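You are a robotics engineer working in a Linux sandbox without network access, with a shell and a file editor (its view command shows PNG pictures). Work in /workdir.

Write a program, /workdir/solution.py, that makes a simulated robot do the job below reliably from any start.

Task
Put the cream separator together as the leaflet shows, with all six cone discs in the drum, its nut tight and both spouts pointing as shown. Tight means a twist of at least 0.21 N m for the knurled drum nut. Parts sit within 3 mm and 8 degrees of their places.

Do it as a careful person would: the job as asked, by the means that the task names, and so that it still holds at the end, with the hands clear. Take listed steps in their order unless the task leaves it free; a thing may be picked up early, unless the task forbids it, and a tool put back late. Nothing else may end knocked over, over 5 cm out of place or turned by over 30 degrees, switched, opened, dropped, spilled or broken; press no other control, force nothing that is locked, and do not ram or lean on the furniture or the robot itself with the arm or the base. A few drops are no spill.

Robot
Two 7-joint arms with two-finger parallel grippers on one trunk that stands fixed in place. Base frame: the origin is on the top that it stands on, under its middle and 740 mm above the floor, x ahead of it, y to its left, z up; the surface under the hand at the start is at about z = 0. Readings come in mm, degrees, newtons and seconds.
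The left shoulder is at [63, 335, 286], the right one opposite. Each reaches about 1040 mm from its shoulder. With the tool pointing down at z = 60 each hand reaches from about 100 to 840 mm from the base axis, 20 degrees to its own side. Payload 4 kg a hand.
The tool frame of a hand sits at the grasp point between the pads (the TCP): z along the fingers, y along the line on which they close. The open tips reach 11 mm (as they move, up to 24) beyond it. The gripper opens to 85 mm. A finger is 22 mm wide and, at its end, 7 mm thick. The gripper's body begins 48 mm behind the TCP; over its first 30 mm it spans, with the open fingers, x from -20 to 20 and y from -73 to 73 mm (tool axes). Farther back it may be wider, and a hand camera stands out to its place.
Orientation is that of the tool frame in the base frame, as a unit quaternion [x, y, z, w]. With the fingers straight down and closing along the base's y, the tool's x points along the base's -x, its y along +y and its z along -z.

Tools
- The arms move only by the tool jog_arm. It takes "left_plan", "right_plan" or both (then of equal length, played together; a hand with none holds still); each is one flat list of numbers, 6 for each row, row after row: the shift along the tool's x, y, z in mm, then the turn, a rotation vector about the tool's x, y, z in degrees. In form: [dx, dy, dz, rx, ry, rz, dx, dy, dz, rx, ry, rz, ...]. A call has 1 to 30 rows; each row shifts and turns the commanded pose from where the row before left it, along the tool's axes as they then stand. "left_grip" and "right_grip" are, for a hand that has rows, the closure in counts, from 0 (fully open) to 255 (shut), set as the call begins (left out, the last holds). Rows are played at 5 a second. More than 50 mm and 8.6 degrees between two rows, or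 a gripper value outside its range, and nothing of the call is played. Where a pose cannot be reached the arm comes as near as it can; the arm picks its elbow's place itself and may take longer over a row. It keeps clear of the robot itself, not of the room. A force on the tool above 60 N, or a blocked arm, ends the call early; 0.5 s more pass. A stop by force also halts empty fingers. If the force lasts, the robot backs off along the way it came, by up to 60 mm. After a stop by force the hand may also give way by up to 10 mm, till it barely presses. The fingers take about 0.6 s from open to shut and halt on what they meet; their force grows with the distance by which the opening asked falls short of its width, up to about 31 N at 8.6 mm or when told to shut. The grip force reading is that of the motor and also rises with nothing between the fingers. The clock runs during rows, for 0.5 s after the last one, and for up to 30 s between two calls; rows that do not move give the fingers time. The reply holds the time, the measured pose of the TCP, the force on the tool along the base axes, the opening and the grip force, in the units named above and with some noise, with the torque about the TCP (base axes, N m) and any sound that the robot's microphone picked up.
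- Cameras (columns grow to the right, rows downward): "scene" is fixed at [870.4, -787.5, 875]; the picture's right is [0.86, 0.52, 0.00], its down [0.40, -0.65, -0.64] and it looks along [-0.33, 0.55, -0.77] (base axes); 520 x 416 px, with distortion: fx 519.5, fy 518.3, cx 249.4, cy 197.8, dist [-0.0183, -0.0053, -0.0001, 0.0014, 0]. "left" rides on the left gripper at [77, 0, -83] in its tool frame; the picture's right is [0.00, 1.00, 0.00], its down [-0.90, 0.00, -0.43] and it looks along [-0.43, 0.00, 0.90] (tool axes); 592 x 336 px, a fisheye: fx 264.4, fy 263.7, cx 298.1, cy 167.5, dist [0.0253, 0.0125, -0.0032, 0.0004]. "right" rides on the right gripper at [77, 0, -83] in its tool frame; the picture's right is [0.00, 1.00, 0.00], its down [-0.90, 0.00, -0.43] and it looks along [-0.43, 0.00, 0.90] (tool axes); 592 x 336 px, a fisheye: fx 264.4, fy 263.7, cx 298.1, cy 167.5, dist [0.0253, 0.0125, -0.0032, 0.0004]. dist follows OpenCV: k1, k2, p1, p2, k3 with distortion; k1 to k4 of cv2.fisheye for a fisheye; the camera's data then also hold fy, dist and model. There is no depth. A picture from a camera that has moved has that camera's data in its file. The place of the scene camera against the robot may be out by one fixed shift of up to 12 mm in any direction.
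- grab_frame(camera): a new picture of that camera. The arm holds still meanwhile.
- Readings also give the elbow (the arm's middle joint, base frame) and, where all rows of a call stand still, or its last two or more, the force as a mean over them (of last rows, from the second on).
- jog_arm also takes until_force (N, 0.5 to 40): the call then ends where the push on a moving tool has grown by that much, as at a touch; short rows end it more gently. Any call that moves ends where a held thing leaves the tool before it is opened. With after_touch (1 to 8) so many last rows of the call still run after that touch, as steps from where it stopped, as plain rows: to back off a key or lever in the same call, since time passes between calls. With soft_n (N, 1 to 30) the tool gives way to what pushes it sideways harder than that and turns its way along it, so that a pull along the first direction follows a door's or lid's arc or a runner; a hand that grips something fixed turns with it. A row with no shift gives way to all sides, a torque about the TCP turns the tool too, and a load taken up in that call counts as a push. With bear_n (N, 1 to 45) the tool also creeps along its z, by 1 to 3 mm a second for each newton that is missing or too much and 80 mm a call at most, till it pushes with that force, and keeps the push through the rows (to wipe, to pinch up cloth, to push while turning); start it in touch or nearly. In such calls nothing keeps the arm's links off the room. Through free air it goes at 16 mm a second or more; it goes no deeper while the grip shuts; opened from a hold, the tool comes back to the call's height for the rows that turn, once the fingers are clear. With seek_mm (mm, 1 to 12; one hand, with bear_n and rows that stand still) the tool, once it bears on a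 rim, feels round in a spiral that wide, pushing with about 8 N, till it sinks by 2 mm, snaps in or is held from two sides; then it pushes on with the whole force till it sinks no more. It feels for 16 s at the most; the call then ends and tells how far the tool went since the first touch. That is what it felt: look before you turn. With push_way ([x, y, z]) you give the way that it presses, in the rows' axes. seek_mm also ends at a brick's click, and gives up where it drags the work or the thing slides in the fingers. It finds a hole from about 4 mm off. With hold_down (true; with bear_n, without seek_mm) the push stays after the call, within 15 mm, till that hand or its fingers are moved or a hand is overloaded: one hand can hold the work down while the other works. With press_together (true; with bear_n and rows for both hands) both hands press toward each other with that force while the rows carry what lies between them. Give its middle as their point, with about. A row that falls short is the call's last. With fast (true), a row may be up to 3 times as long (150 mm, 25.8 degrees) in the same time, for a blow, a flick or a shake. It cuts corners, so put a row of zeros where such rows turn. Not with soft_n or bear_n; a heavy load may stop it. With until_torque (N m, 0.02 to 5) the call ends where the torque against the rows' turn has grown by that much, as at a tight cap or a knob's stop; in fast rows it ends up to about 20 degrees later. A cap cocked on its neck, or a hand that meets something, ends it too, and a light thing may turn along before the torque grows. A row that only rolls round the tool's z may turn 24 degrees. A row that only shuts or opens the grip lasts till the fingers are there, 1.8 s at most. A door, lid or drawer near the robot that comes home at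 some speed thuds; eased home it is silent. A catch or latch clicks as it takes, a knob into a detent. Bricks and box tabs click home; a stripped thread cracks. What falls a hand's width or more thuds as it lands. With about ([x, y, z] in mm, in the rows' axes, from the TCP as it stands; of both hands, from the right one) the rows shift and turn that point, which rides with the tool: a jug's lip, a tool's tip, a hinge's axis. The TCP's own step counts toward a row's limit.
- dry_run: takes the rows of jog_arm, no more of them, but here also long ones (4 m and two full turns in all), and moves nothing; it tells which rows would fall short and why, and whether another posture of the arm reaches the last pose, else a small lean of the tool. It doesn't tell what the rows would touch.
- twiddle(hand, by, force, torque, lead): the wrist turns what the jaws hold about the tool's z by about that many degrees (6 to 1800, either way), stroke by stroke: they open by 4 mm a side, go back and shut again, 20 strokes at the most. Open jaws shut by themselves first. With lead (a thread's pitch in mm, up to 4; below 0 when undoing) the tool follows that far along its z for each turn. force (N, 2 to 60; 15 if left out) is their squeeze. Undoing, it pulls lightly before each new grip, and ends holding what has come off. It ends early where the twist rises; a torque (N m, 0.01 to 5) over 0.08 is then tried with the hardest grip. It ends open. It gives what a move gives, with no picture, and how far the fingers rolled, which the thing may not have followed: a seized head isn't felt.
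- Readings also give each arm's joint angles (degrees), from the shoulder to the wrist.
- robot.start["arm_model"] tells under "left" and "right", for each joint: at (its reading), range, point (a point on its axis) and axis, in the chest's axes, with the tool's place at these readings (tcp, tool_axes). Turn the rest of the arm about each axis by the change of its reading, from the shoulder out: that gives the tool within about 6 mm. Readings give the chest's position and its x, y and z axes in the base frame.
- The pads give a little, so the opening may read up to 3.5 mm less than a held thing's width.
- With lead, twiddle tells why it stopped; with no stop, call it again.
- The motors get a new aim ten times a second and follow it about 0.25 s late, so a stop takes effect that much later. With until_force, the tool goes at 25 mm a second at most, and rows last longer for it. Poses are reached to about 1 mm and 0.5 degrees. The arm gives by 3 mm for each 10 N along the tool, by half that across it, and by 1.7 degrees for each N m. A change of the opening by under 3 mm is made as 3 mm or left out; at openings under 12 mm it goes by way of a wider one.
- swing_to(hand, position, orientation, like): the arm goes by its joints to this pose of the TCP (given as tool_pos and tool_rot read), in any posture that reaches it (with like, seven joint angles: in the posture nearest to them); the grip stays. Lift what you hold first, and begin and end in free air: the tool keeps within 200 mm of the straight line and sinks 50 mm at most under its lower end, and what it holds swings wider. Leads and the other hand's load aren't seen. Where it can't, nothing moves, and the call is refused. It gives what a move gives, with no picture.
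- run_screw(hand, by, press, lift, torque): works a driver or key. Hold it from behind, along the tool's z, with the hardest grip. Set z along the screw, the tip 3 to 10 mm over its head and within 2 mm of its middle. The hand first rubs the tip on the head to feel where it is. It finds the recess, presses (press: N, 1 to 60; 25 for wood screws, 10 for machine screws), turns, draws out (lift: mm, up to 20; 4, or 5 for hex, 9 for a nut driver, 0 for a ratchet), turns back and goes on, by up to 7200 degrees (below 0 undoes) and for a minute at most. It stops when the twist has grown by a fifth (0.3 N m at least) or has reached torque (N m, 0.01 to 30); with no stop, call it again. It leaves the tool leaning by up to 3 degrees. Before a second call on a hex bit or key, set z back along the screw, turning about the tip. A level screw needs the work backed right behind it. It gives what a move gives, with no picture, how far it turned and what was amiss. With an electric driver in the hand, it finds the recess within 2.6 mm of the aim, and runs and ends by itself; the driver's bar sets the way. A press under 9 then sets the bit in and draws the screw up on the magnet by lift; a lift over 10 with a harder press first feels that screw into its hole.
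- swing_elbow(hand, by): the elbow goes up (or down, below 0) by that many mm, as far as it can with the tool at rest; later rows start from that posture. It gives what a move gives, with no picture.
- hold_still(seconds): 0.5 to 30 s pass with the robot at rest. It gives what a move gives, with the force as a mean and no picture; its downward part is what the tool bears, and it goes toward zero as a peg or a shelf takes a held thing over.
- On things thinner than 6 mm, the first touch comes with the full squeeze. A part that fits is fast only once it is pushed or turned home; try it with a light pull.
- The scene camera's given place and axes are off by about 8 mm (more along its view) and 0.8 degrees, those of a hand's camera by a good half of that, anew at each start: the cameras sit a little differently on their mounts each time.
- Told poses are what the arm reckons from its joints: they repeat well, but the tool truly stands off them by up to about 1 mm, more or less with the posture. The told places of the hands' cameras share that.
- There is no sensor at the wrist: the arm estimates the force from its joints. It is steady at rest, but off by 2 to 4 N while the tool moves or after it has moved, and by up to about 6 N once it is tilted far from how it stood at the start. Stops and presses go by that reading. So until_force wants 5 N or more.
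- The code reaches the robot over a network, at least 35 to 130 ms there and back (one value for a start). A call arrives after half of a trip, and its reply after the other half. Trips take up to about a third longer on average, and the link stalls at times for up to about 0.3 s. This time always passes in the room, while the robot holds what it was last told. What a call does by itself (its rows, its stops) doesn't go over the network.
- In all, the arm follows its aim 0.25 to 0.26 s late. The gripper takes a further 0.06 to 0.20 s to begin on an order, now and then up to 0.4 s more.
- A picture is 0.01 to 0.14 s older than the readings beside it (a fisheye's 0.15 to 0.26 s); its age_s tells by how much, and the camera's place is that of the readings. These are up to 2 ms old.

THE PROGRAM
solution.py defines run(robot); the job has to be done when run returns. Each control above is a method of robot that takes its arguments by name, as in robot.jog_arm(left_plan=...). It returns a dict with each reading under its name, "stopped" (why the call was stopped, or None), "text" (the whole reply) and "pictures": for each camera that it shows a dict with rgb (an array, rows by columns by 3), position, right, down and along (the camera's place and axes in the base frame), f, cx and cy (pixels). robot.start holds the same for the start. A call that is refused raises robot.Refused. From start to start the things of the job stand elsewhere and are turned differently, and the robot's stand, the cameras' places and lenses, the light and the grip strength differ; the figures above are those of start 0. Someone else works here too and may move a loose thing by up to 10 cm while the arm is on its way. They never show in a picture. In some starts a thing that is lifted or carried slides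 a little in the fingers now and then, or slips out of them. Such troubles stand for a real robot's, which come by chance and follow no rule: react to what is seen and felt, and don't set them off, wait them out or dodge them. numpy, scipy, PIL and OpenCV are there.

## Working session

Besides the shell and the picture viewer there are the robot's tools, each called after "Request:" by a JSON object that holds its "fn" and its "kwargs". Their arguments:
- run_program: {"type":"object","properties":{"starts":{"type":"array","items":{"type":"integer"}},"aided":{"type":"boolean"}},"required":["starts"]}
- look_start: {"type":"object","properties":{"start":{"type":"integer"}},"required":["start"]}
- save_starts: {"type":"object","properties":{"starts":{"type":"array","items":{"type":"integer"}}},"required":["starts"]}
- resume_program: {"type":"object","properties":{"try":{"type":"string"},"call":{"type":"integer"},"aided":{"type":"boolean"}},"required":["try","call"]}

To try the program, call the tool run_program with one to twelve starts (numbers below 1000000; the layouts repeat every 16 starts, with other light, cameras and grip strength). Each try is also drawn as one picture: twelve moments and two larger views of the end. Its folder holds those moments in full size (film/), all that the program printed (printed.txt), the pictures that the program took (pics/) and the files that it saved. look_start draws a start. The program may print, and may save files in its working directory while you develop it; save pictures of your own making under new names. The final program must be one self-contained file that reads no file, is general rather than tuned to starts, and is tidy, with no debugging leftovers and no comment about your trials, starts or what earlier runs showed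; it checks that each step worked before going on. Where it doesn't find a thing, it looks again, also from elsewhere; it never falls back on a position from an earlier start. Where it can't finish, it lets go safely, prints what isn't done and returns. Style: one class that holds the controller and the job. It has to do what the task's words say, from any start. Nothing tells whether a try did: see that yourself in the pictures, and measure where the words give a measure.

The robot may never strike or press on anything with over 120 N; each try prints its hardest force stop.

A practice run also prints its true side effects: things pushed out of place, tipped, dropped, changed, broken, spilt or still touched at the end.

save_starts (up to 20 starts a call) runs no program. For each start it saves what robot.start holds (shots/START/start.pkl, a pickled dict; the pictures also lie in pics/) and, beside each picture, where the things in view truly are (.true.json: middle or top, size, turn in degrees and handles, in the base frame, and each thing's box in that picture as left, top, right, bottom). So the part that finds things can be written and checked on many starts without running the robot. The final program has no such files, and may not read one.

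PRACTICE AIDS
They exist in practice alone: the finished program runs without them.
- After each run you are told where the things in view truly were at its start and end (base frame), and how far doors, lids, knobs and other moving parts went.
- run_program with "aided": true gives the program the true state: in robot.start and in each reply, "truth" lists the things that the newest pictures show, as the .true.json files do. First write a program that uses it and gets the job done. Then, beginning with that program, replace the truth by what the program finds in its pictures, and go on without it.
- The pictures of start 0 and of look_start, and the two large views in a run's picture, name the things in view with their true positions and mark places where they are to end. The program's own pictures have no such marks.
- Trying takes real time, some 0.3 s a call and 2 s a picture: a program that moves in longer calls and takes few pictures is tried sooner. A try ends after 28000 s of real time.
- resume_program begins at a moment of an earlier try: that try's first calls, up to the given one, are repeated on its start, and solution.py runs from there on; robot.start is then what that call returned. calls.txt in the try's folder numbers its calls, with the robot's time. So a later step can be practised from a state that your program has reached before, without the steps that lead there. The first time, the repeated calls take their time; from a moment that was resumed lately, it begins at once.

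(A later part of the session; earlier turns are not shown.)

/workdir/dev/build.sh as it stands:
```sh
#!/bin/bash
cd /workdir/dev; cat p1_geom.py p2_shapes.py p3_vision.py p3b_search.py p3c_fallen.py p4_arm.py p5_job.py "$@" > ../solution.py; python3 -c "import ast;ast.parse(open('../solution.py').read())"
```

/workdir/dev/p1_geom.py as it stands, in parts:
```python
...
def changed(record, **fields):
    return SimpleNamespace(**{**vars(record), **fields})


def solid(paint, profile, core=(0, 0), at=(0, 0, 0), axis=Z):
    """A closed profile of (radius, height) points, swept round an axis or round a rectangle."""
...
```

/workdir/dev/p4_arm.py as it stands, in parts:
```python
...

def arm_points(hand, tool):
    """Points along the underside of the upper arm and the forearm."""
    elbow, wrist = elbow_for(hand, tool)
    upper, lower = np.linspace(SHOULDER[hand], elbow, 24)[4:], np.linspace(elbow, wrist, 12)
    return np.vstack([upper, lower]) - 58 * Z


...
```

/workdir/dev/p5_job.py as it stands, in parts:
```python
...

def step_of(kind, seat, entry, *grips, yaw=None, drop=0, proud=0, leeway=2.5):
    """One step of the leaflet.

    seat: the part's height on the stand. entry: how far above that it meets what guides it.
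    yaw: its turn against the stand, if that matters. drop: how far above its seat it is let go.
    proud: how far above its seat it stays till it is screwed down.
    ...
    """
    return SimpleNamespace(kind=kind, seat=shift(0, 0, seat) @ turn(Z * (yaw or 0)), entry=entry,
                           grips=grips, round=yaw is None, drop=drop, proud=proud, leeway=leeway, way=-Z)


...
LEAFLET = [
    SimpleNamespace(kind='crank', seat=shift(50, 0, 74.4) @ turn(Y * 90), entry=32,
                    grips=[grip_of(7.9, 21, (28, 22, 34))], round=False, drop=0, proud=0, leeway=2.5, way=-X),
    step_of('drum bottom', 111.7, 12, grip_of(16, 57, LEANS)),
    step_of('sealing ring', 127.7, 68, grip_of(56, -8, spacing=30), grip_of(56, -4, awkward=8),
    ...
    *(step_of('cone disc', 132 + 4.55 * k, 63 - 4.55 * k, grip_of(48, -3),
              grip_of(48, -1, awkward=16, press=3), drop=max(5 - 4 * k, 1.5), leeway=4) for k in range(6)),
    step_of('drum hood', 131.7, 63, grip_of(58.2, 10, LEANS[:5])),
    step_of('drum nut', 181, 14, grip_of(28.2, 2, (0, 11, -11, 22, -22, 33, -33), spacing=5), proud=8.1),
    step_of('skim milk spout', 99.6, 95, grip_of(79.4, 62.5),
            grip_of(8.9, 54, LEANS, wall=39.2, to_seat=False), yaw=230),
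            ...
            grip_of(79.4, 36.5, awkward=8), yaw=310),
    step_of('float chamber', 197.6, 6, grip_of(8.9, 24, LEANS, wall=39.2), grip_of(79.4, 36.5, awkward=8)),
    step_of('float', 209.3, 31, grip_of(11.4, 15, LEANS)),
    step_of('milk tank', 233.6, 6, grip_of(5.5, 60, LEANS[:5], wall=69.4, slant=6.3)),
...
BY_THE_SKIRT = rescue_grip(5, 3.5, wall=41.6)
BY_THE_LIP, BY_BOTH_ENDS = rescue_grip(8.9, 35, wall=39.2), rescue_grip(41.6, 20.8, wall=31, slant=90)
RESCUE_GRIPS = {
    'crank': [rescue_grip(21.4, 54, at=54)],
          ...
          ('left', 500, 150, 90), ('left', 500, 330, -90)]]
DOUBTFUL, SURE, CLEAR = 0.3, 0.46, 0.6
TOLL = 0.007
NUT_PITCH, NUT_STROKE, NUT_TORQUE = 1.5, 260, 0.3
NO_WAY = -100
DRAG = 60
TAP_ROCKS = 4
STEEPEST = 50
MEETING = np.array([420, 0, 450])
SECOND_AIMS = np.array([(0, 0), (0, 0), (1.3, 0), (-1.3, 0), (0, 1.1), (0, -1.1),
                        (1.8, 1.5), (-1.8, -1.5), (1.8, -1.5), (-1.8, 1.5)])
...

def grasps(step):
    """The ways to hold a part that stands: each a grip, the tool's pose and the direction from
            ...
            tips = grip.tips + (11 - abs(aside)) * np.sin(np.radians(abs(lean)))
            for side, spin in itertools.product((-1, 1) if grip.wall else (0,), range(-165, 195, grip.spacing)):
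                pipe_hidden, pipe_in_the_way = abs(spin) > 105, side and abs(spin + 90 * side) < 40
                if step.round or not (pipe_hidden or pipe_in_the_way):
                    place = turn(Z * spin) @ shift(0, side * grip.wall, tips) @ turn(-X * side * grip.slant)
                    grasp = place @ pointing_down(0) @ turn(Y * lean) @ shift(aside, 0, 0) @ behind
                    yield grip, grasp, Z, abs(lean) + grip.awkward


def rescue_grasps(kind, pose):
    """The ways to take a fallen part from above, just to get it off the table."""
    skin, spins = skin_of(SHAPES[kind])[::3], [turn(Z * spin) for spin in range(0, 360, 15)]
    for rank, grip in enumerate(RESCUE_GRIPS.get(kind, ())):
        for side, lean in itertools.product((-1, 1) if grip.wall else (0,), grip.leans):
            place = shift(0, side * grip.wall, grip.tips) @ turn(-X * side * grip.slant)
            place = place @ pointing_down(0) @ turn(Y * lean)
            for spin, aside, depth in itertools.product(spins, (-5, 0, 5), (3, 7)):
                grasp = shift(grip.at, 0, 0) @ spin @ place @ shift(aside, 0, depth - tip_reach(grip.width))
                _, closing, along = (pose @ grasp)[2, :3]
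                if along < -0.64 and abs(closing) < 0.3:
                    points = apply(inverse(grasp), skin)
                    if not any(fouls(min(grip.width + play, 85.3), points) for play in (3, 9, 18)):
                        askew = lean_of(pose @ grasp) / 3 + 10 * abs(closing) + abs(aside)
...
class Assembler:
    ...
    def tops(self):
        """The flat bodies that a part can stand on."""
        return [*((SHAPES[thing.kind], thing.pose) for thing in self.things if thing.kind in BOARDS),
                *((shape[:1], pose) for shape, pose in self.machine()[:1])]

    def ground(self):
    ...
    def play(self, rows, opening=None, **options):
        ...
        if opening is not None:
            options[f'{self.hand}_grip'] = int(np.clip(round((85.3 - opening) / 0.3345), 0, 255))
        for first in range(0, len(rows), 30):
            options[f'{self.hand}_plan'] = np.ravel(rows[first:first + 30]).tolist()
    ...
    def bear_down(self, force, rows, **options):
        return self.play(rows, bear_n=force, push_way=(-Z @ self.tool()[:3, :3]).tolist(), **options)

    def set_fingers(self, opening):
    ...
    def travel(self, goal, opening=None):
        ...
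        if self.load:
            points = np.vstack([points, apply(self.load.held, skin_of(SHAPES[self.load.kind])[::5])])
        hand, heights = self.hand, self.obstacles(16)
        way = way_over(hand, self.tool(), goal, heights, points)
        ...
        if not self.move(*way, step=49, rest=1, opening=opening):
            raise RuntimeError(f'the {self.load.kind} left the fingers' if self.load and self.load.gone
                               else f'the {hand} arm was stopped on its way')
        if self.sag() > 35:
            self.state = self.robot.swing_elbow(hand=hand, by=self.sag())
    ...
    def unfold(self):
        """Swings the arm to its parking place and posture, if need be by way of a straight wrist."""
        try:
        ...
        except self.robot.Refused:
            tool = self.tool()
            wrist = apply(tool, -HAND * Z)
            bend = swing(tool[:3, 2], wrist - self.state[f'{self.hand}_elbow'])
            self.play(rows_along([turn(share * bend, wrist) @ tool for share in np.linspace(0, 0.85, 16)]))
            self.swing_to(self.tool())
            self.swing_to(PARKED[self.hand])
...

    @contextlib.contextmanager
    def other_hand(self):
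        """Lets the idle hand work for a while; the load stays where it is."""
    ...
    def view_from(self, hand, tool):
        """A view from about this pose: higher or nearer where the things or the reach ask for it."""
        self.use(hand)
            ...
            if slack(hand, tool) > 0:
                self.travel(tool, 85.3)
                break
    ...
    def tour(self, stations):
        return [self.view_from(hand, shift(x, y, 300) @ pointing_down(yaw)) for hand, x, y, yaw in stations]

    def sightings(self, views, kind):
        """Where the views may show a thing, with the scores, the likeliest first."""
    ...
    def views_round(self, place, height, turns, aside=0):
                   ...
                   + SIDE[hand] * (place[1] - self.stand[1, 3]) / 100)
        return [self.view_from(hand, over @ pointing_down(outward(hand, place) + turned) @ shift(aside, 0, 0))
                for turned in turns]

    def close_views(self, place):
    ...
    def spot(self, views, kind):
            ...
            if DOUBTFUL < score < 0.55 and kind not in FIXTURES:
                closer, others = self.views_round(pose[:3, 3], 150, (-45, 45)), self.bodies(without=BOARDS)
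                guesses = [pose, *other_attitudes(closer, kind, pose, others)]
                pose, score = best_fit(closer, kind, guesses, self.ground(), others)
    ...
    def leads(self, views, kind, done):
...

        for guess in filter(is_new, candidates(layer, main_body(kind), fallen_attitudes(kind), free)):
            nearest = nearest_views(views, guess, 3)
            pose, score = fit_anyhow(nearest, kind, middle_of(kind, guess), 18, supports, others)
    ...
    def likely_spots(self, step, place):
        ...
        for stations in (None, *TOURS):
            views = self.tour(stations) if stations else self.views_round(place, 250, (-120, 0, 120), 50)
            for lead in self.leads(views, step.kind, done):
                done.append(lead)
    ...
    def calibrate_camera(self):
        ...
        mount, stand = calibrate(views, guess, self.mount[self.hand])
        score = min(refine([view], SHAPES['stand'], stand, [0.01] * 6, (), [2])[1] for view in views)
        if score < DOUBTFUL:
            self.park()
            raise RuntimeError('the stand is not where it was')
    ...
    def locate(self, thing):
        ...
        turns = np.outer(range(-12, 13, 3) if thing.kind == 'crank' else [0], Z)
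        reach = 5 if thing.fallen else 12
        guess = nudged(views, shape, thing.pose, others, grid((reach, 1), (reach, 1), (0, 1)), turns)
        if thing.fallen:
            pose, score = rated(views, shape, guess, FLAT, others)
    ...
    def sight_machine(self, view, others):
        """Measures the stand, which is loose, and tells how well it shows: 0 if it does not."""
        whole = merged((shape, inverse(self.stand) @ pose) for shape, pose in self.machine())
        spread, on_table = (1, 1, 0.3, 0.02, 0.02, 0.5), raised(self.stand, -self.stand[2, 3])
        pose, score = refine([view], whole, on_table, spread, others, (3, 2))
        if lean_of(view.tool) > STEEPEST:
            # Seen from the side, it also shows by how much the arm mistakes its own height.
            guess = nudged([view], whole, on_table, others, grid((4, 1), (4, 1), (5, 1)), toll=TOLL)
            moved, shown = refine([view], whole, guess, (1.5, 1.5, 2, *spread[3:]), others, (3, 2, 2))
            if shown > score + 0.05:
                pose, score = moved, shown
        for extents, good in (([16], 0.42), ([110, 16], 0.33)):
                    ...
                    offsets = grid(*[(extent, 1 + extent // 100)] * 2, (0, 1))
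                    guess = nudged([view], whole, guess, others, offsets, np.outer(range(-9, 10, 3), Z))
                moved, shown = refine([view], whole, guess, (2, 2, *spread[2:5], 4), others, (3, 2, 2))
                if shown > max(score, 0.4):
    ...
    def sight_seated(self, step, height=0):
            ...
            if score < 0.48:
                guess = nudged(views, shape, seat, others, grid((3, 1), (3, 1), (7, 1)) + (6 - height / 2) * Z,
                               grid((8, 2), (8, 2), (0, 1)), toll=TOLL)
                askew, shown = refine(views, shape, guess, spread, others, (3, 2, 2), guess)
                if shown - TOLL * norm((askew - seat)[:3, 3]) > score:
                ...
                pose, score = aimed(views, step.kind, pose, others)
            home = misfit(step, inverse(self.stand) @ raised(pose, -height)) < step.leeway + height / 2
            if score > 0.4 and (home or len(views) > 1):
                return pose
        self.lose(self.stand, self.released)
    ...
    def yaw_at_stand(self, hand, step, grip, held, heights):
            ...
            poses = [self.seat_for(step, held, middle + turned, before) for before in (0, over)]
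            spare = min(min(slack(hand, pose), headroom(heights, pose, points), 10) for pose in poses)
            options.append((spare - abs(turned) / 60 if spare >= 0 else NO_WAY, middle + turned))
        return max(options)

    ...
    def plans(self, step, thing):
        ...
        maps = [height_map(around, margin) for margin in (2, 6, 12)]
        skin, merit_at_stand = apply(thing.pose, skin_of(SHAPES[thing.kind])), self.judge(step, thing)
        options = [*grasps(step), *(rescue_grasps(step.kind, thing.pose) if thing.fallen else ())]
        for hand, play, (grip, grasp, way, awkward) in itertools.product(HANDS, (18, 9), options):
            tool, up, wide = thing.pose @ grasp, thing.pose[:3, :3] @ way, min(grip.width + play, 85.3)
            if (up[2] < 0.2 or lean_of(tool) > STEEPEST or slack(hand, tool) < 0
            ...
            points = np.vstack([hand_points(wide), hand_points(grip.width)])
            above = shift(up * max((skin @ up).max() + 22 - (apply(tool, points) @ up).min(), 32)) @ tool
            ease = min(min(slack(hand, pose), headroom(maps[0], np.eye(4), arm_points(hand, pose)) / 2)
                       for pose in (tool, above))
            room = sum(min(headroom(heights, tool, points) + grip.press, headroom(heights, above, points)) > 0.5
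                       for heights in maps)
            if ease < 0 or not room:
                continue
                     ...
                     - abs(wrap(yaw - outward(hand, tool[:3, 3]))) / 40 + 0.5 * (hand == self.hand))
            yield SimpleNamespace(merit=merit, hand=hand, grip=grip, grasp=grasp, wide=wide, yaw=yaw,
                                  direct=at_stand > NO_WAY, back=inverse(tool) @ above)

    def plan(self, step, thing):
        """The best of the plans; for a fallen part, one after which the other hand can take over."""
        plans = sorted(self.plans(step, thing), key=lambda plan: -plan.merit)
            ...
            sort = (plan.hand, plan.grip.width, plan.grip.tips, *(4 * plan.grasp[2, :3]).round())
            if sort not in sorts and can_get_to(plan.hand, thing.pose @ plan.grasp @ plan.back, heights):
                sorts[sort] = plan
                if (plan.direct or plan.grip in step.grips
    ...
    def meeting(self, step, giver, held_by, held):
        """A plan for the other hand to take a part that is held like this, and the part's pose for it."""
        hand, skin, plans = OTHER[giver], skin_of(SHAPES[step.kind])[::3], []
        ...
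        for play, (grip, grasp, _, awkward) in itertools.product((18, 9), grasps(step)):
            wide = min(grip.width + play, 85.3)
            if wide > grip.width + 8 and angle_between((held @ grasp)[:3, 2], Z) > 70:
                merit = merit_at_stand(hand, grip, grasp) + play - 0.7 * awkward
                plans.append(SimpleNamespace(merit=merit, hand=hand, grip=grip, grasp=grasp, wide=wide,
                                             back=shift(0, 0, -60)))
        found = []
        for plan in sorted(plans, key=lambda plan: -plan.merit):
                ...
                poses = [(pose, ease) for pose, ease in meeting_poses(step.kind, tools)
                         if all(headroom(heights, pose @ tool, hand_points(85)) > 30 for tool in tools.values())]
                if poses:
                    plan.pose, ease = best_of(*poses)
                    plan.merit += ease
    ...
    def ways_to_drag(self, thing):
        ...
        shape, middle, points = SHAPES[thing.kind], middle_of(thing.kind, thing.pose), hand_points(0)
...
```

```bash
cd /workdir/dev; cat > tidy2.py <<'EOF'
from ed import sub
f='p5_job.py'
sub(f,'''def step_of(kind, seat, entry, *grips, yaw=None, drop=0, proud=0, leeway=2.5):
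    """One step of the leaflet.

    seat: the part's height on the stand. entry: how far above that it meets what guides it.
''','''def step_of(kind, height, entry, *grips, yaw=None, drop=0, proud=0, leeway=2.5):
    """One step of the leaflet, in which a part goes on from above.

    height: that of its seat on the stand. entry: how far above that it meets what guides it.
''')
sub(f,'''    return SimpleNamespace(kind=kind, seat=shift(0, 0, seat) @ turn(Z * (yaw or 0)), entry=entry,
                           grips=grips, round=yaw is None, drop=drop, proud=proud, leeway=leeway, way=-Z)
''','''    return SimpleNamespace(
        kind=kind, seat=shift(0, 0, height) @ turn(Z * (yaw or 0)), way=-Z, entry=entry,
        grips=grips, round=yaw is None, drop=drop, proud=proud, leeway=leeway)
''')
sub(f,'''    SimpleNamespace(kind='crank', seat=shift(50, 0, 74.4) @ turn(Y * 90), entry=32,
                    grips=[grip_of(7.9, 21, (28, 22, 34))], round=False, drop=0, proud=0, leeway=2.5, way=-X),
''','''    changed(step_of('crank', 0, 32, grip_of(7.9, 21, (28, 22, 34)), yaw=0),
            seat=shift(50, 0, 74.4) @ turn(Y * 90), way=-X),
''')
sub(f,'''              grip_of(48, -1, awkward=16, press=3), drop=max(5 - 4 * k, 1.5), leeway=4) for k in range(6)),
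''','''              grip_of(48, -1, awkward=16, press=3), drop=max(5 - 4 * k, 1.5), leeway=4)
      for k in range(6)),
''')
sub(f,'''spacing=5), proud=8.1),''','''spacing=5),
            proud=8.1),''')
sub(f,'''grip_of(8.9, 24, LEANS, wall=39.2), grip_of(79.4, 36.5, awkward=8)),''','''grip_of(8.9, 24, LEANS, wall=39.2),
            grip_of(79.4, 36.5, awkward=8)),''')
sub(f,'''BY_THE_LIP, BY_BOTH_ENDS = rescue_grip(8.9, 35, wall=39.2), rescue_grip(41.6, 20.8, wall=31, slant=90)
''','''BY_THE_LIP = rescue_grip(8.9, 35, wall=39.2)
BY_BOTH_ENDS = rescue_grip(41.6, 20.8, wall=31, slant=90)
''')
sub(f,'''def grasps(step):''','''def sides_of(grip):
    return (-1, 1) if grip.wall else (0,)


def pinch_of(grip, side, height):
    """The pose, in a part's frame, of fingertips that point down on it at this height."""
    return shift(0, side * grip.wall, height) @ turn(-X * side * grip.slant) @ pointing_down(0)


def grasps(step):''')
sub(f,'''            for side, spin in itertools.product((-1, 1) if grip.wall else (0,), range(-165, 195, grip.spacing)):
''','''            for side, spin in itertools.product(sides_of(grip), range(-165, 195, grip.spacing)):
''')
sub(f,'''                    place = turn(Z * spin) @ shift(0, side * grip.wall, tips) @ turn(-X * side * grip.slant)
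                    grasp = place @ pointing_down(0) @ turn(Y * lean) @ shift(aside, 0, 0) @ behind
                    yield grip, grasp, Z, abs(lean) + grip.awkward
''','''                    pinch = turn(Z * spin) @ pinch_of(grip, side, tips) @ turn(Y * lean)
                    yield grip, pinch @ shift(aside, 0, 0) @ behind, Z, abs(lean) + grip.awkward
''')
sub(f,'''    skin, spins = skin_of(SHAPES[kind])[::3], [turn(Z * spin) for spin in range(0, 360, 15)]
    for rank, grip in enumerate(RESCUE_GRIPS.get(kind, ())):
        for side, lean in itertools.product((-1, 1) if grip.wall else (0,), grip.leans):
            place = shift(0, side * grip.wall, grip.tips) @ turn(-X * side * grip.slant)
            place = place @ pointing_down(0) @ turn(Y * lean)
            for spin, aside, depth in itertools.product(spins, (-5, 0, 5), (3, 7)):
                grasp = shift(grip.at, 0, 0) @ spin @ place @ shift(aside, 0, depth - tip_reach(grip.width))
''','''    skin = skin_of(SHAPES[kind])[::3]
    for rank, grip in enumerate(RESCUE_GRIPS.get(kind, ())):
        spins = [shift(grip.at, 0, 0) @ turn(Z * spin) for spin in range(0, 360, 15)]
        for side, lean in itertools.product(sides_of(grip), grip.leans):
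            pinch = pinch_of(grip, side, grip.tips) @ turn(Y * lean)
            for spin, aside, depth in itertools.product(spins, (-5, 0, 5), (3, 7)):
                grasp = spin @ pinch @ shift(aside, 0, depth - tip_reach(grip.width))
''')
sub(f,'''fouls(min(grip.width + play, 85.3), points)''','''fouls(opened(grip, play), points)''')
sub(f,'''        return [*((SHAPES[thing.kind], thing.pose) for thing in self.things if thing.kind in BOARDS),
                *((shape[:1], pose) for shape, pose in self.machine()[:1])]
''','''        boards = [(SHAPES[thing.kind], thing.pose) for thing in self.things if thing.kind in BOARDS]
        return boards + [(shape[:1], pose) for shape, pose in self.machine()[:1]]
''')
sub(f,'''            options[f'{self.hand}_grip'] = int(np.clip(round((85.3 - opening) / 0.3345), 0, 255))
''','''            counts = round((WIDEST - opening) / MM_PER_COUNT)
            options[f'{self.hand}_grip'] = int(np.clip(counts, 0, 255))
''')
sub(f,'''        return self.play(rows, bear_n=force, push_way=(-Z @ self.tool()[:3, :3]).tolist(), **options)
''','''        down = -Z @ self.tool()[:3, :3]
        return self.play(rows, bear_n=force, push_way=down.tolist(), **options)
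''')
sub(f,'''            points = np.vstack([points, apply(self.load.held, skin_of(SHAPES[self.load.kind])[::5])])
''','''            skin = skin_of(SHAPES[self.load.kind])[::5]
            points = np.vstack([points, apply(self.load.held, skin)])
''')
sub(f,'''            raise RuntimeError(f'the {self.load.kind} left the fingers' if self.load and self.load.gone
                               else f'the {hand} arm was stopped on its way')
''','''            if self.load and self.load.gone:
                raise RuntimeError(f'the {self.load.kind} left the fingers')
            raise RuntimeError(f'the {hand} arm was stopped on its way')
''')
sub(f,'''"""Swings the arm to its parking place and posture, if need be by way of a straight wrist."""''',
'''"""Swings the arm to its parking place and posture, if need be with the wrist straight."""''')
sub(f,'''            self.play(rows_along([turn(share * bend, wrist) @ tool for share in np.linspace(0, 0.85, 16)]))
''','''            way = [turn(share * bend, wrist) @ tool for share in np.linspace(0, 0.85, 16)]
            self.play(rows_along(way))
''')
sub(f,'''"""A view from about this pose: higher or nearer where the things or the reach ask for it."""''',
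'''"""A view from about this pose: higher or nearer if the things or the reach ask for it."""''')
sub(f,'''self.travel(tool, 85.3)''','''self.travel(tool, WIDEST)''')
sub(f,'''        return [self.view_from(hand, shift(x, y, 300) @ pointing_down(yaw)) for hand, x, y, yaw in stations]
''','''        return [self.view_from(hand, shift(x, y, 300) @ pointing_down(yaw))
                for hand, x, y, yaw in stations]
''')
sub(f,'''        return [self.view_from(hand, over @ pointing_down(outward(hand, place) + turned) @ shift(aside, 0, 0))
                for turned in turns]
''','''        tools = [over @ pointing_down(outward(hand, place) + turned) for turned in turns]
        return [self.view_from(hand, tool @ shift(aside, 0, 0)) for tool in tools]
''')
sub(f,'''                closer, others = self.views_round(pose[:3, 3], 150, (-45, 45)), self.bodies(without=BOARDS)
''','''                closer = self.views_round(pose[:3, 3], 150, (-45, 45))
                others = self.bodies(without=BOARDS)
''')
sub(f,'''        for guess in filter(is_new, candidates(layer, main_body(kind), fallen_attitudes(kind), free)):
''','''        guesses = candidates(layer, main_body(kind), fallen_attitudes(kind), free)
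        for guess in filter(is_new, guesses):
''')
sub(f,'''            views = self.tour(stations) if stations else self.views_round(place, 250, (-120, 0, 120), 50)
''','''            views = (self.tour(stations) if stations
                     else self.views_round(place, 250, (-120, 0, 120), 50))
''')
sub(f,'''        score = min(refine([view], SHAPES['stand'], stand, [0.01] * 6, (), [2])[1] for view in views)
''','''        score = min(refine([view], SHAPES['stand'], stand, [0.01] * 6, (), [2])[1]
                    for view in views)
''')
sub(f,'''        reach = 5 if thing.fallen else 12
        guess = nudged(views, shape, thing.pose, others, grid((reach, 1), (reach, 1), (0, 1)), turns)
''','''        offsets = grid(*[(5 if thing.fallen else 12, 1)] * 2, (0, 1))
        guess = nudged(views, shape, thing.pose, others, offsets, turns)
''')
sub(f,'''        whole = merged((shape, inverse(self.stand) @ pose) for shape, pose in self.machine())
        spread, on_table = (1, 1, 0.3, 0.02, 0.02, 0.5), raised(self.stand, -self.stand[2, 3])
        pose, score = refine([view], whole, on_table, spread, others, (3, 2))
''','''        whole = merged((shape, inverse(self.stand) @ pose) for shape, pose in self.machine())
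        on_table, yaws = raised(self.stand, -self.stand[2, 3]), np.outer(range(-9, 10, 3), Z)

        def fitted(guess, across, up, yaw, reaches=(3, 2, 2)):
            spread = (across, across, up, 0.02, 0.02, yaw)
            return refine([view], whole, guess, spread, others, reaches)

        pose, score = fitted(on_table, 1, 0.3, 0.5, (3, 2))
''')
sub(f,'''refine([view], whole, guess, (1.5, 1.5, 2, *spread[3:]), others, (3, 2, 2))''','''fitted(guess, 1.5, 2, 0.5)''')
sub(f,'''offsets, np.outer(range(-9, 10, 3), Z))''','''offsets, yaws)''')
sub(f,'''refine([view], whole, guess, (2, 2, *spread[2:5], 4), others, (3, 2, 2))''','''fitted(guess, 2, 0.3, 4)''')
sub(f,'''                guess = nudged(views, shape, seat, others, grid((3, 1), (3, 1), (7, 1)) + (6 - height / 2) * Z,
                               grid((8, 2), (8, 2), (0, 1)), toll=TOLL)
''','''                offsets = grid((3, 1), (3, 1), (7, 1)) + (6 - height / 2) * Z
                tilts = grid((8, 2), (8, 2), (0, 1))
                guess = nudged(views, shape, seat, others, offsets, tilts, toll=TOLL)
''')
sub(f,'''            home = misfit(step, inverse(self.stand) @ raised(pose, -height)) < step.leeway + height / 2
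            if score > 0.4 and (home or len(views) > 1):
''','''            off = misfit(step, inverse(self.stand) @ raised(pose, -height))
            if score > 0.4 and (off < step.leeway + height / 2 or len(views) > 1):
''')
sub(f,'''            spare = min(min(slack(hand, pose), headroom(heights, pose, points), 10) for pose in poses)
''','''            spare = min(min(slack(hand, pose), headroom(heights, pose, points), 10)
                        for pose in poses)
''')
sub(f,'''        skin, merit_at_stand = apply(thing.pose, skin_of(SHAPES[thing.kind])), self.judge(step, thing)
''','''        skin = apply(thing.pose, skin_of(SHAPES[thing.kind]))
        merit_at_stand = self.judge(step, thing)
''')
sub(f,'''thing.pose[:3, :3] @ way, min(grip.width + play, 85.3)''','''thing.pose[:3, :3] @ way, opened(grip, play)''')
sub(f,'''            above = shift(up * max((skin @ up).max() + 22 - (apply(tool, points) @ up).min(), 32)) @ tool
            ease = min(min(slack(hand, pose), headroom(maps[0], np.eye(4), arm_points(hand, pose)) / 2)
                       for pose in (tool, above))
            room = sum(min(headroom(heights, tool, points) + grip.press, headroom(heights, above, points)) > 0.5
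                       for heights in maps)
''','''            depth = (skin @ up).max() - (apply(tool, points) @ up).min()
            above = shift(up * max(depth + 22, 32)) @ tool
            ease = min(min(slack(hand, pose), arm_room(maps[0], hand, pose) / 2)
                       for pose in (tool, above))
            room = sum(headroom(heights, tool, points) + grip.press > 0.5
                       and headroom(heights, above, points) > 0.5 for heights in maps)
''')
sub(f,'''            yield SimpleNamespace(merit=merit, hand=hand, grip=grip, grasp=grasp, wide=wide, yaw=yaw,
                                  direct=at_stand > NO_WAY, back=inverse(tool) @ above)
''','''            yield SimpleNamespace(merit=merit, hand=hand, grip=grip, grasp=grasp, wide=wide,
                                  yaw=yaw, direct=at_stand > NO_WAY, back=inverse(tool) @ above)
''')
sub(f,'''"""The best of the plans; for a fallen part, one after which the other hand can take over."""''',
'''"""The best of the plans; for a fallen part, one that lets the other hand take over."""''')
sub(f,'''            if sort not in sorts and can_get_to(plan.hand, thing.pose @ plan.grasp @ plan.back, heights):
''','''            above = thing.pose @ plan.grasp @ plan.back
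            if sort not in sorts and can_get_to(plan.hand, above, heights):
''')
sub(f,'''"""A plan for the other hand to take a part that is held like this, and the part's pose for it."""''',
'''"""A plan for the other hand to take a part that is held so, with the part's pose for it."""''')
sub(f,'''            wide = min(grip.width + play, 85.3)
''','''            wide = opened(grip, play)
''')
sub(f,'''                plans.append(SimpleNamespace(merit=merit, hand=hand, grip=grip, grasp=grasp, wide=wide,
                                             back=shift(0, 0, -60)))
''','''                plans.append(SimpleNamespace(merit=merit, hand=hand, grip=grip, grasp=grasp,
                                             wide=wide, back=shift(0, 0, -60)))
''')
sub(f,'''                         if all(headroom(heights, pose @ tool, hand_points(85)) > 30 for tool in tools.values())]
''','''                         if all(headroom(heights, pose @ tool, hand_points(85)) > 30
                                for tool in tools.values())]
''')
sub(f,'''        """Fingertips' poses on a part and ways from there, each with how crowded it is at the end."""
        shape, middle, points = SHAPES[thing.kind], middle_of(thing.kind, thing.pose), hand_points(0)
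''','''        """Fingertips' poses on a part and ways from there, with how crowded it is at the end."""
        shape, points = SHAPES[thing.kind], hand_points(0)
        middle = middle_of(thing.kind, thing.pose)
''')
sub(f,'''            tool = shift(middle) @ turn(np.cross(Z, way) * lean) @ pointing_down(outward(hand, middle))
''','''            attitude = turn(np.cross(Z, way) * lean) @ pointing_down(outward(hand, middle))
            tool = shift(middle) @ attitude
''')
sub(f,'''        return SimpleNamespace(kind=thing.kind, grip=plan.grip, back=plan.back, source=thing, places=[],
                               held=inverse(self.tool()) @ thing.pose, gone=False, unseen=0, offers=0,
                               leniency=0, blind=False)
''','''        return SimpleNamespace(
            kind=thing.kind, grip=plan.grip, back=plan.back, held=inverse(self.tool()) @ thing.pose,
            source=thing, places=[], gone=False, blind=False, unseen=0, offers=0, leniency=0)
''')
sub(f,'''"""Gives up a grip that is of no use at the stand: to the other hand, or else to the table."""''',
'''"""Gives up a grip that is of no use at the stand: to the other hand or to the table."""''')
sub(f,'''                self.move(self.tool() @ shift(0, 0, -65), stood_back(self.hand, self.tool()), step=20)
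''','''                tool = self.tool()
                self.move(tool @ shift(0, 0, -65), stood_back(self.hand, tool), step=20)
''')
sub(f,'''"""For each place on the bare table, the nearest to the stand first, a part's poses there."""''',
'''"""For each bare place on the table, the nearest to the stand first, a part's poses."""''')
sub(f,'''            poses = [pose @ rest for pose in poses if not heights[cells_of(apply(pose, skin))].any()]
''','''            poses = [pose @ rest for pose in poses
                     if not heights[cells_of(apply(pose, skin))].any()]
''')
sub(f,'''"""A pose for the load on a clear patch of the table, from which it can be put on if possible."""''',
'''"""A pose for the load on the bare table, if possible one from which it can be put on."""''')
sub(f,'''hand_points(min(self.load.grip.width + 12, 85.3))''','''hand_points(opened(self.load.grip))''')
sub(f,'''                       headroom(heights, np.eye(4), arm_points(hand, tool)))
''','''                       arm_room(heights, hand, tool))
''')
sub(f,'''            places = itertools.chain(*(itertools.islice(self.clear_places(step.kind, rest, margin), 120)
                                       for margin in ((30, 14) if meant else (45, 25))))
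''','''            places = itertools.chain.from_iterable(
                itertools.islice(self.clear_places(step.kind, rest, margin), 120)
                for margin in ((30, 14) if meant else (45, 25)))
''')
sub(f,'''self.set_fingers(min(self.load.grip.width + 12, 85.3))''','''self.set_fingers(opened(self.load.grip))''')
sub(f,'''        beside_stand = height_map(self.bodies()[len(self.machine()):], 4)
        merit, yaw = self.yaw_at_stand(self.hand, step, self.load.grip, self.load.held, beside_stand)
''','''        heights = height_map(self.bodies()[len(self.machine()):], 4)
        merit, yaw = self.yaw_at_stand(self.hand, step, self.load.grip, self.load.held, heights)
''')
sub(f,'''            return self.seat_for(step, inverse(square), outward(hand, self.stand[:3, 3]) + turned, height + 2)

        self.use(max(HANDS, key=lambda hand: min(slack(hand, hold(hand, 45)), 5) + (hand == self.hand)))
''','''            yaw = outward(hand, self.stand[:3, 3]) + turned
            return self.seat_for(step, inverse(square), yaw, height + 2)

        self.use(self.handiest({hand: hold(hand, 45) for hand in HANDS}))
''')
sub(f,'''        self.use(max(HANDS, key=lambda hand: min(slack(hand, hold(hand, 45)), 5) + (hand == self.hand)))
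''','''        self.use(self.handiest({hand: hold(hand, 45) for hand in HANDS}))
''')
sub(f,'''    @contextlib.contextmanager
''','''    def handiest(self, tools):
        """The hand that comes to its tool pose most easily; in doubt, the working one."""
        return max(HANDS, key=lambda hand: min(slack(hand, tools[hand]), 5) + (hand == self.hand))

    @contextlib.contextmanager
''')
sub(f,'''self.robot.twiddle(hand=self.hand, by=360, lead=NUT_PITCH, torque=NUT_TORQUE)''','''self.robot.twiddle(hand=self.hand, by=360, lead=NUT_PITCH,
                                            torque=NUT_TORQUE)''')
sub(f,'''"""Rights the tap, which has play in its socket, between fingers that close along its lean."""''',
'''"""Rights the tap, which has play in its socket: the fingers close along its lean."""''')
sub(f,'''Z * load.grip.tips, min(load.grip.width + 12, 85.3)''','''Z * load.grip.tips, opened(load.grip)''')
sub(f,'''        self.move(self.drawn_back(step, tool), opening=load.grip.width - 8 if step.drop else opening)
''','''        narrow = load.grip.width - 8
        self.move(self.drawn_back(step, tool), opening=narrow if step.drop else opening)
''')
sub(f,'''"""After a mishap: frees the fingers of a lost load; now and then, doubts how a part lies."""''',
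'''"""After a mishap: opens fingers that lost their load, or doubts how a part lies."""''')
sub(f,'''            self.lose(tool @ load.held, release if load.grip.to_seat and slack(self.hand, seated) > 0 else None)
''','''            can_seat = load.grip.to_seat and slack(self.hand, seated) > 0
            self.lose(tool @ load.held, release if can_seat else None)
''')
sub(f,'''            self.persist(functools.partial(self.fit, step), 20 if step.kind == 'sealing ring' else 14)
''','''            tries = 20 if step.kind == 'sealing ring' else 14
            self.persist(functools.partial(self.fit, step), tries)
''')
sub(f,'''except (RuntimeError, self.robot.Refused) as trouble:''','''except (RuntimeError, ValueError, self.robot.Refused) as trouble:''')
sub(f,'''DOUBTFUL, SURE, CLEAR = 0.3, 0.46, 0.6
TOLL = 0.007
NUT_PITCH, NUT_STROKE, NUT_TORQUE = 1.5, 260, 0.3
NO_WAY = -100
DRAG = 60
TAP_ROCKS = 4
STEEPEST = 50
MEETING = np.array([420, 0, 450])
SECOND_AIMS''','''DOUBTFUL, SURE, CLEAR = 0.3, 0.46, 0.6  # scores of a fit to a picture
TOLL = 0.007  # what a fit loses for each mm that it lies from where it is expected
NO_WAY = -100  # the merit of a grip with which a part cannot be put on
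NUT_PITCH, NUT_STROKE, NUT_TORQUE = 1.5, 260, 0.3
DRAG = 60  # how far a part is drawn out of a corner
TAP_ROCKS = 4  # seconds for which the tap may rock in its socket
STEEPEST = 50  # the hand's greatest lean over the table
MEETING = np.array([420, 0, 450])  # where one hand passes a part to the other
SECOND_AIMS''')
f='p4_arm.py'
sub(f,'''def arm_points(hand, tool):
    """Points along the underside of the upper arm and the forearm."""''','''def arm_room(heights, hand, tool):
    """How far the underside of the upper arm and the forearm stays above a height map."""''')
sub(f,'''    return np.vstack([upper, lower]) - 58 * Z
''','''    return headroom(heights, shift(-58 * Z), np.vstack([upper, lower]))
''')
# two blank lines between the parts
import re
for i,f in enumerate(['p1_geom.py','p2_shapes.py','p3_vision.py','p3b_search.py','p3c_fallen.py','p4_arm.py','p5_job.py']):
    s=open(f).read().strip('\n')+'\n'; open(f,'w').write(('\n\n' if i else '')+s)
EOF
python3 tidy2.py; ./build.sh; awk 'length>100 {print FNR":"length":"$0}' ../solution.py; ./same.sh b; diff /tmp/same_a.txt /tmp/same_b.txt && echo same vision; diff /tmp/m_a.txt /tmp/m_b.txt | head -30
```

```text
same vision
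237c237
<   push short -0.0 off [-0. -0.  0.] F [0.0, 0.0, 0.0] n 294
---
>   push short 0.0 off [-0. -0.  0.] F [0.0, 0.0, 0.0] n 294
239,240c239,240
<   picked r pos [np.float64(446.8459095897379), np.float64(219.49821856882096), np.float64(126.29059022464163)] open 5.5 0.5 q [21, 30, 56, 77, -24, 85, -146] elb 0 n 296
<   held 0.60 d [-0.  0.  0.] [0. 0. 0.] open 5.5 p0298_r_milk_tank [] [ 521.4 -182.4  254.6]
---
>   picked r pos [np.float64(446.845909589738), np.float64(219.49821856882107), np.float64(126.29059022464163)] open 5.5 0.5 q [21, 30, 56, 77, -24, 85, -146] elb 0 n 296
>   held 0.60 d [0. 0. 0.] [ 0. -0. -0.] open 5.5 p0298_r_milk_tank [] [ 521.4 -182.4  254.6]
242c242
<   push short -0.0 off [ 0.  0. -0.] F [0.0, 0.0, 0.0] n 300
---
>   push short 0.0 off [0. 0. 0.] F [0.0, 0.0, 0.0] n 300
252,253c252,253
<   picked r pos [np.float64(425.53715891466277), np.float64(-338.13990062642984), np.float64(143.03529509836127)] open 21.6 0.5 q [21, 30, 56, 77, -24, 85, -146] elb 0 n 309
<   held 0.60 d [0. 0. 0.] [0. 0. 0.] open 21.6 p0311_r_tap [] [ 521.4 -182.4  278.3]
---
>   picked r pos [np.float64(425.53715891466277), np.float64(-338.1399006264299), np.float64(143.03529509836127)] open 21.6 0.5 q [21, 30, 56, 77, -24, 85, -146] elb 0 n 309
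>   held 0.60 d [-0.  0. -0.] [0. 0. 0.] open 21.6 p0311_r_tap [] [ 521.4 -182.4  278.3]
255c255
<   push short -0.0 off [ 0. -0. -0.] F [0.0, 0.0, 0.0] n 313
---
>   push short -0.0 off [-0. -0. -0.] F [0.0, 0.0, 0.0] n 313
```

```bash
cd /workdir/dev; n() { sed -E 's/-0\.0?([^0-9])/0.\1/g; s/0\.0([^0-9])/0.\1/g; s/np.float64\(([-0-9]+\.[0-9]{1,3})[0-9e-]*\)/\1/g; s/ +//g' $1; }; diff <(n /tmp/m_a.txt) <(n /tmp/m_b.txt) | head -20
./build.sh; python3 - <<'EOF'
import ast,re,collections
s=open('/workdir/solution.py').read(); t=ast.parse(s)
names=[]
for n in ast.walk(t):
    if isinstance(n,(ast.FunctionDef,ast.ClassDef)): names.append(n.name)
for n in t.body:
    if isinstance(n,ast.Assign):
        for x in ast.walk(n.targets[0]):
            if isinstance(x,ast.Name): names.append(x.id)
for n in set(names):
    if len(re.findall(r'\b'+n+r'\b',s))<2: print('unused',n)
# unused locals / args, undefined names
import builtins
glob_=set(names)|set(dir(builtins))|{'np','cv2','Rotation','SimpleNamespace','functools','itertools','contextlib'}
for f in ast.walk(t):
    if isinstance(f,ast.FunctionDef):
        st={x.id for x in ast.walk(f) if isinstance(x,ast.Name) and isinstance(x.ctx,ast.Store)}|{a.arg for x in ast.walk(f) if isinstance(x,ast.arguments) for a in x.args+x.kwonlyargs+[y for y in (x.vararg,x.kwarg) if y]}
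        ld={x.id for x in ast.walk(f) if isinstance(x,ast.Name) and isinstance(x.ctx,ast.Load)}
        u=st-ld-{'_','self'}
        if u and f.name!='grip_of': print(f.name,'unused',u)
for f in [n for n in t.body if isinstance(n,ast.FunctionDef)]+[m for n in t.body if isinstance(n,ast.ClassDef) for m in n.body if isinstance(m,ast.FunctionDef)]:
    st={x.id for x in ast.walk(f) if isinstance(x,ast.Name) and isinstance(x.ctx,ast.Store)}|{a.arg for x in ast.walk(f) if isinstance(x,ast.arguments) for a in x.args+x.kwonlyargs+[y for y in (x.vararg,x.kwarg) if y]}|{x.name for x in ast.walk(f) if isinstance(x,ast.ExceptHandler)}
    ld={x.id for x in ast.walk(f) if isinstance(x,ast.Name) and isinstance(x.ctx,ast.Load)}
    if ld-st-glob_: print(f.name,'undefined',ld-st-glob_)
print(len(s.split('\n')))
print(re.findall(r'\n\n\n\n.*',s))
EOF
grep -n "arm_points" *.py | cut -c1-60; ./build.sh x_debug.py r_all.py; mkdir -p old/c14b; cp p[1-5]*.py old/c14b
```

```text
unused __init__
2310
[]
t14.py:11:        print(round(bearing(t[:3,0])),[ (round(sla
tidy2.py:168:            ease = min(min(slack(hand, pose), h
tidy2.py:236:sub(f,'''                       headroom(height
tidy2.py:307:sub(f,'''def arm_points(hand, tool):
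```

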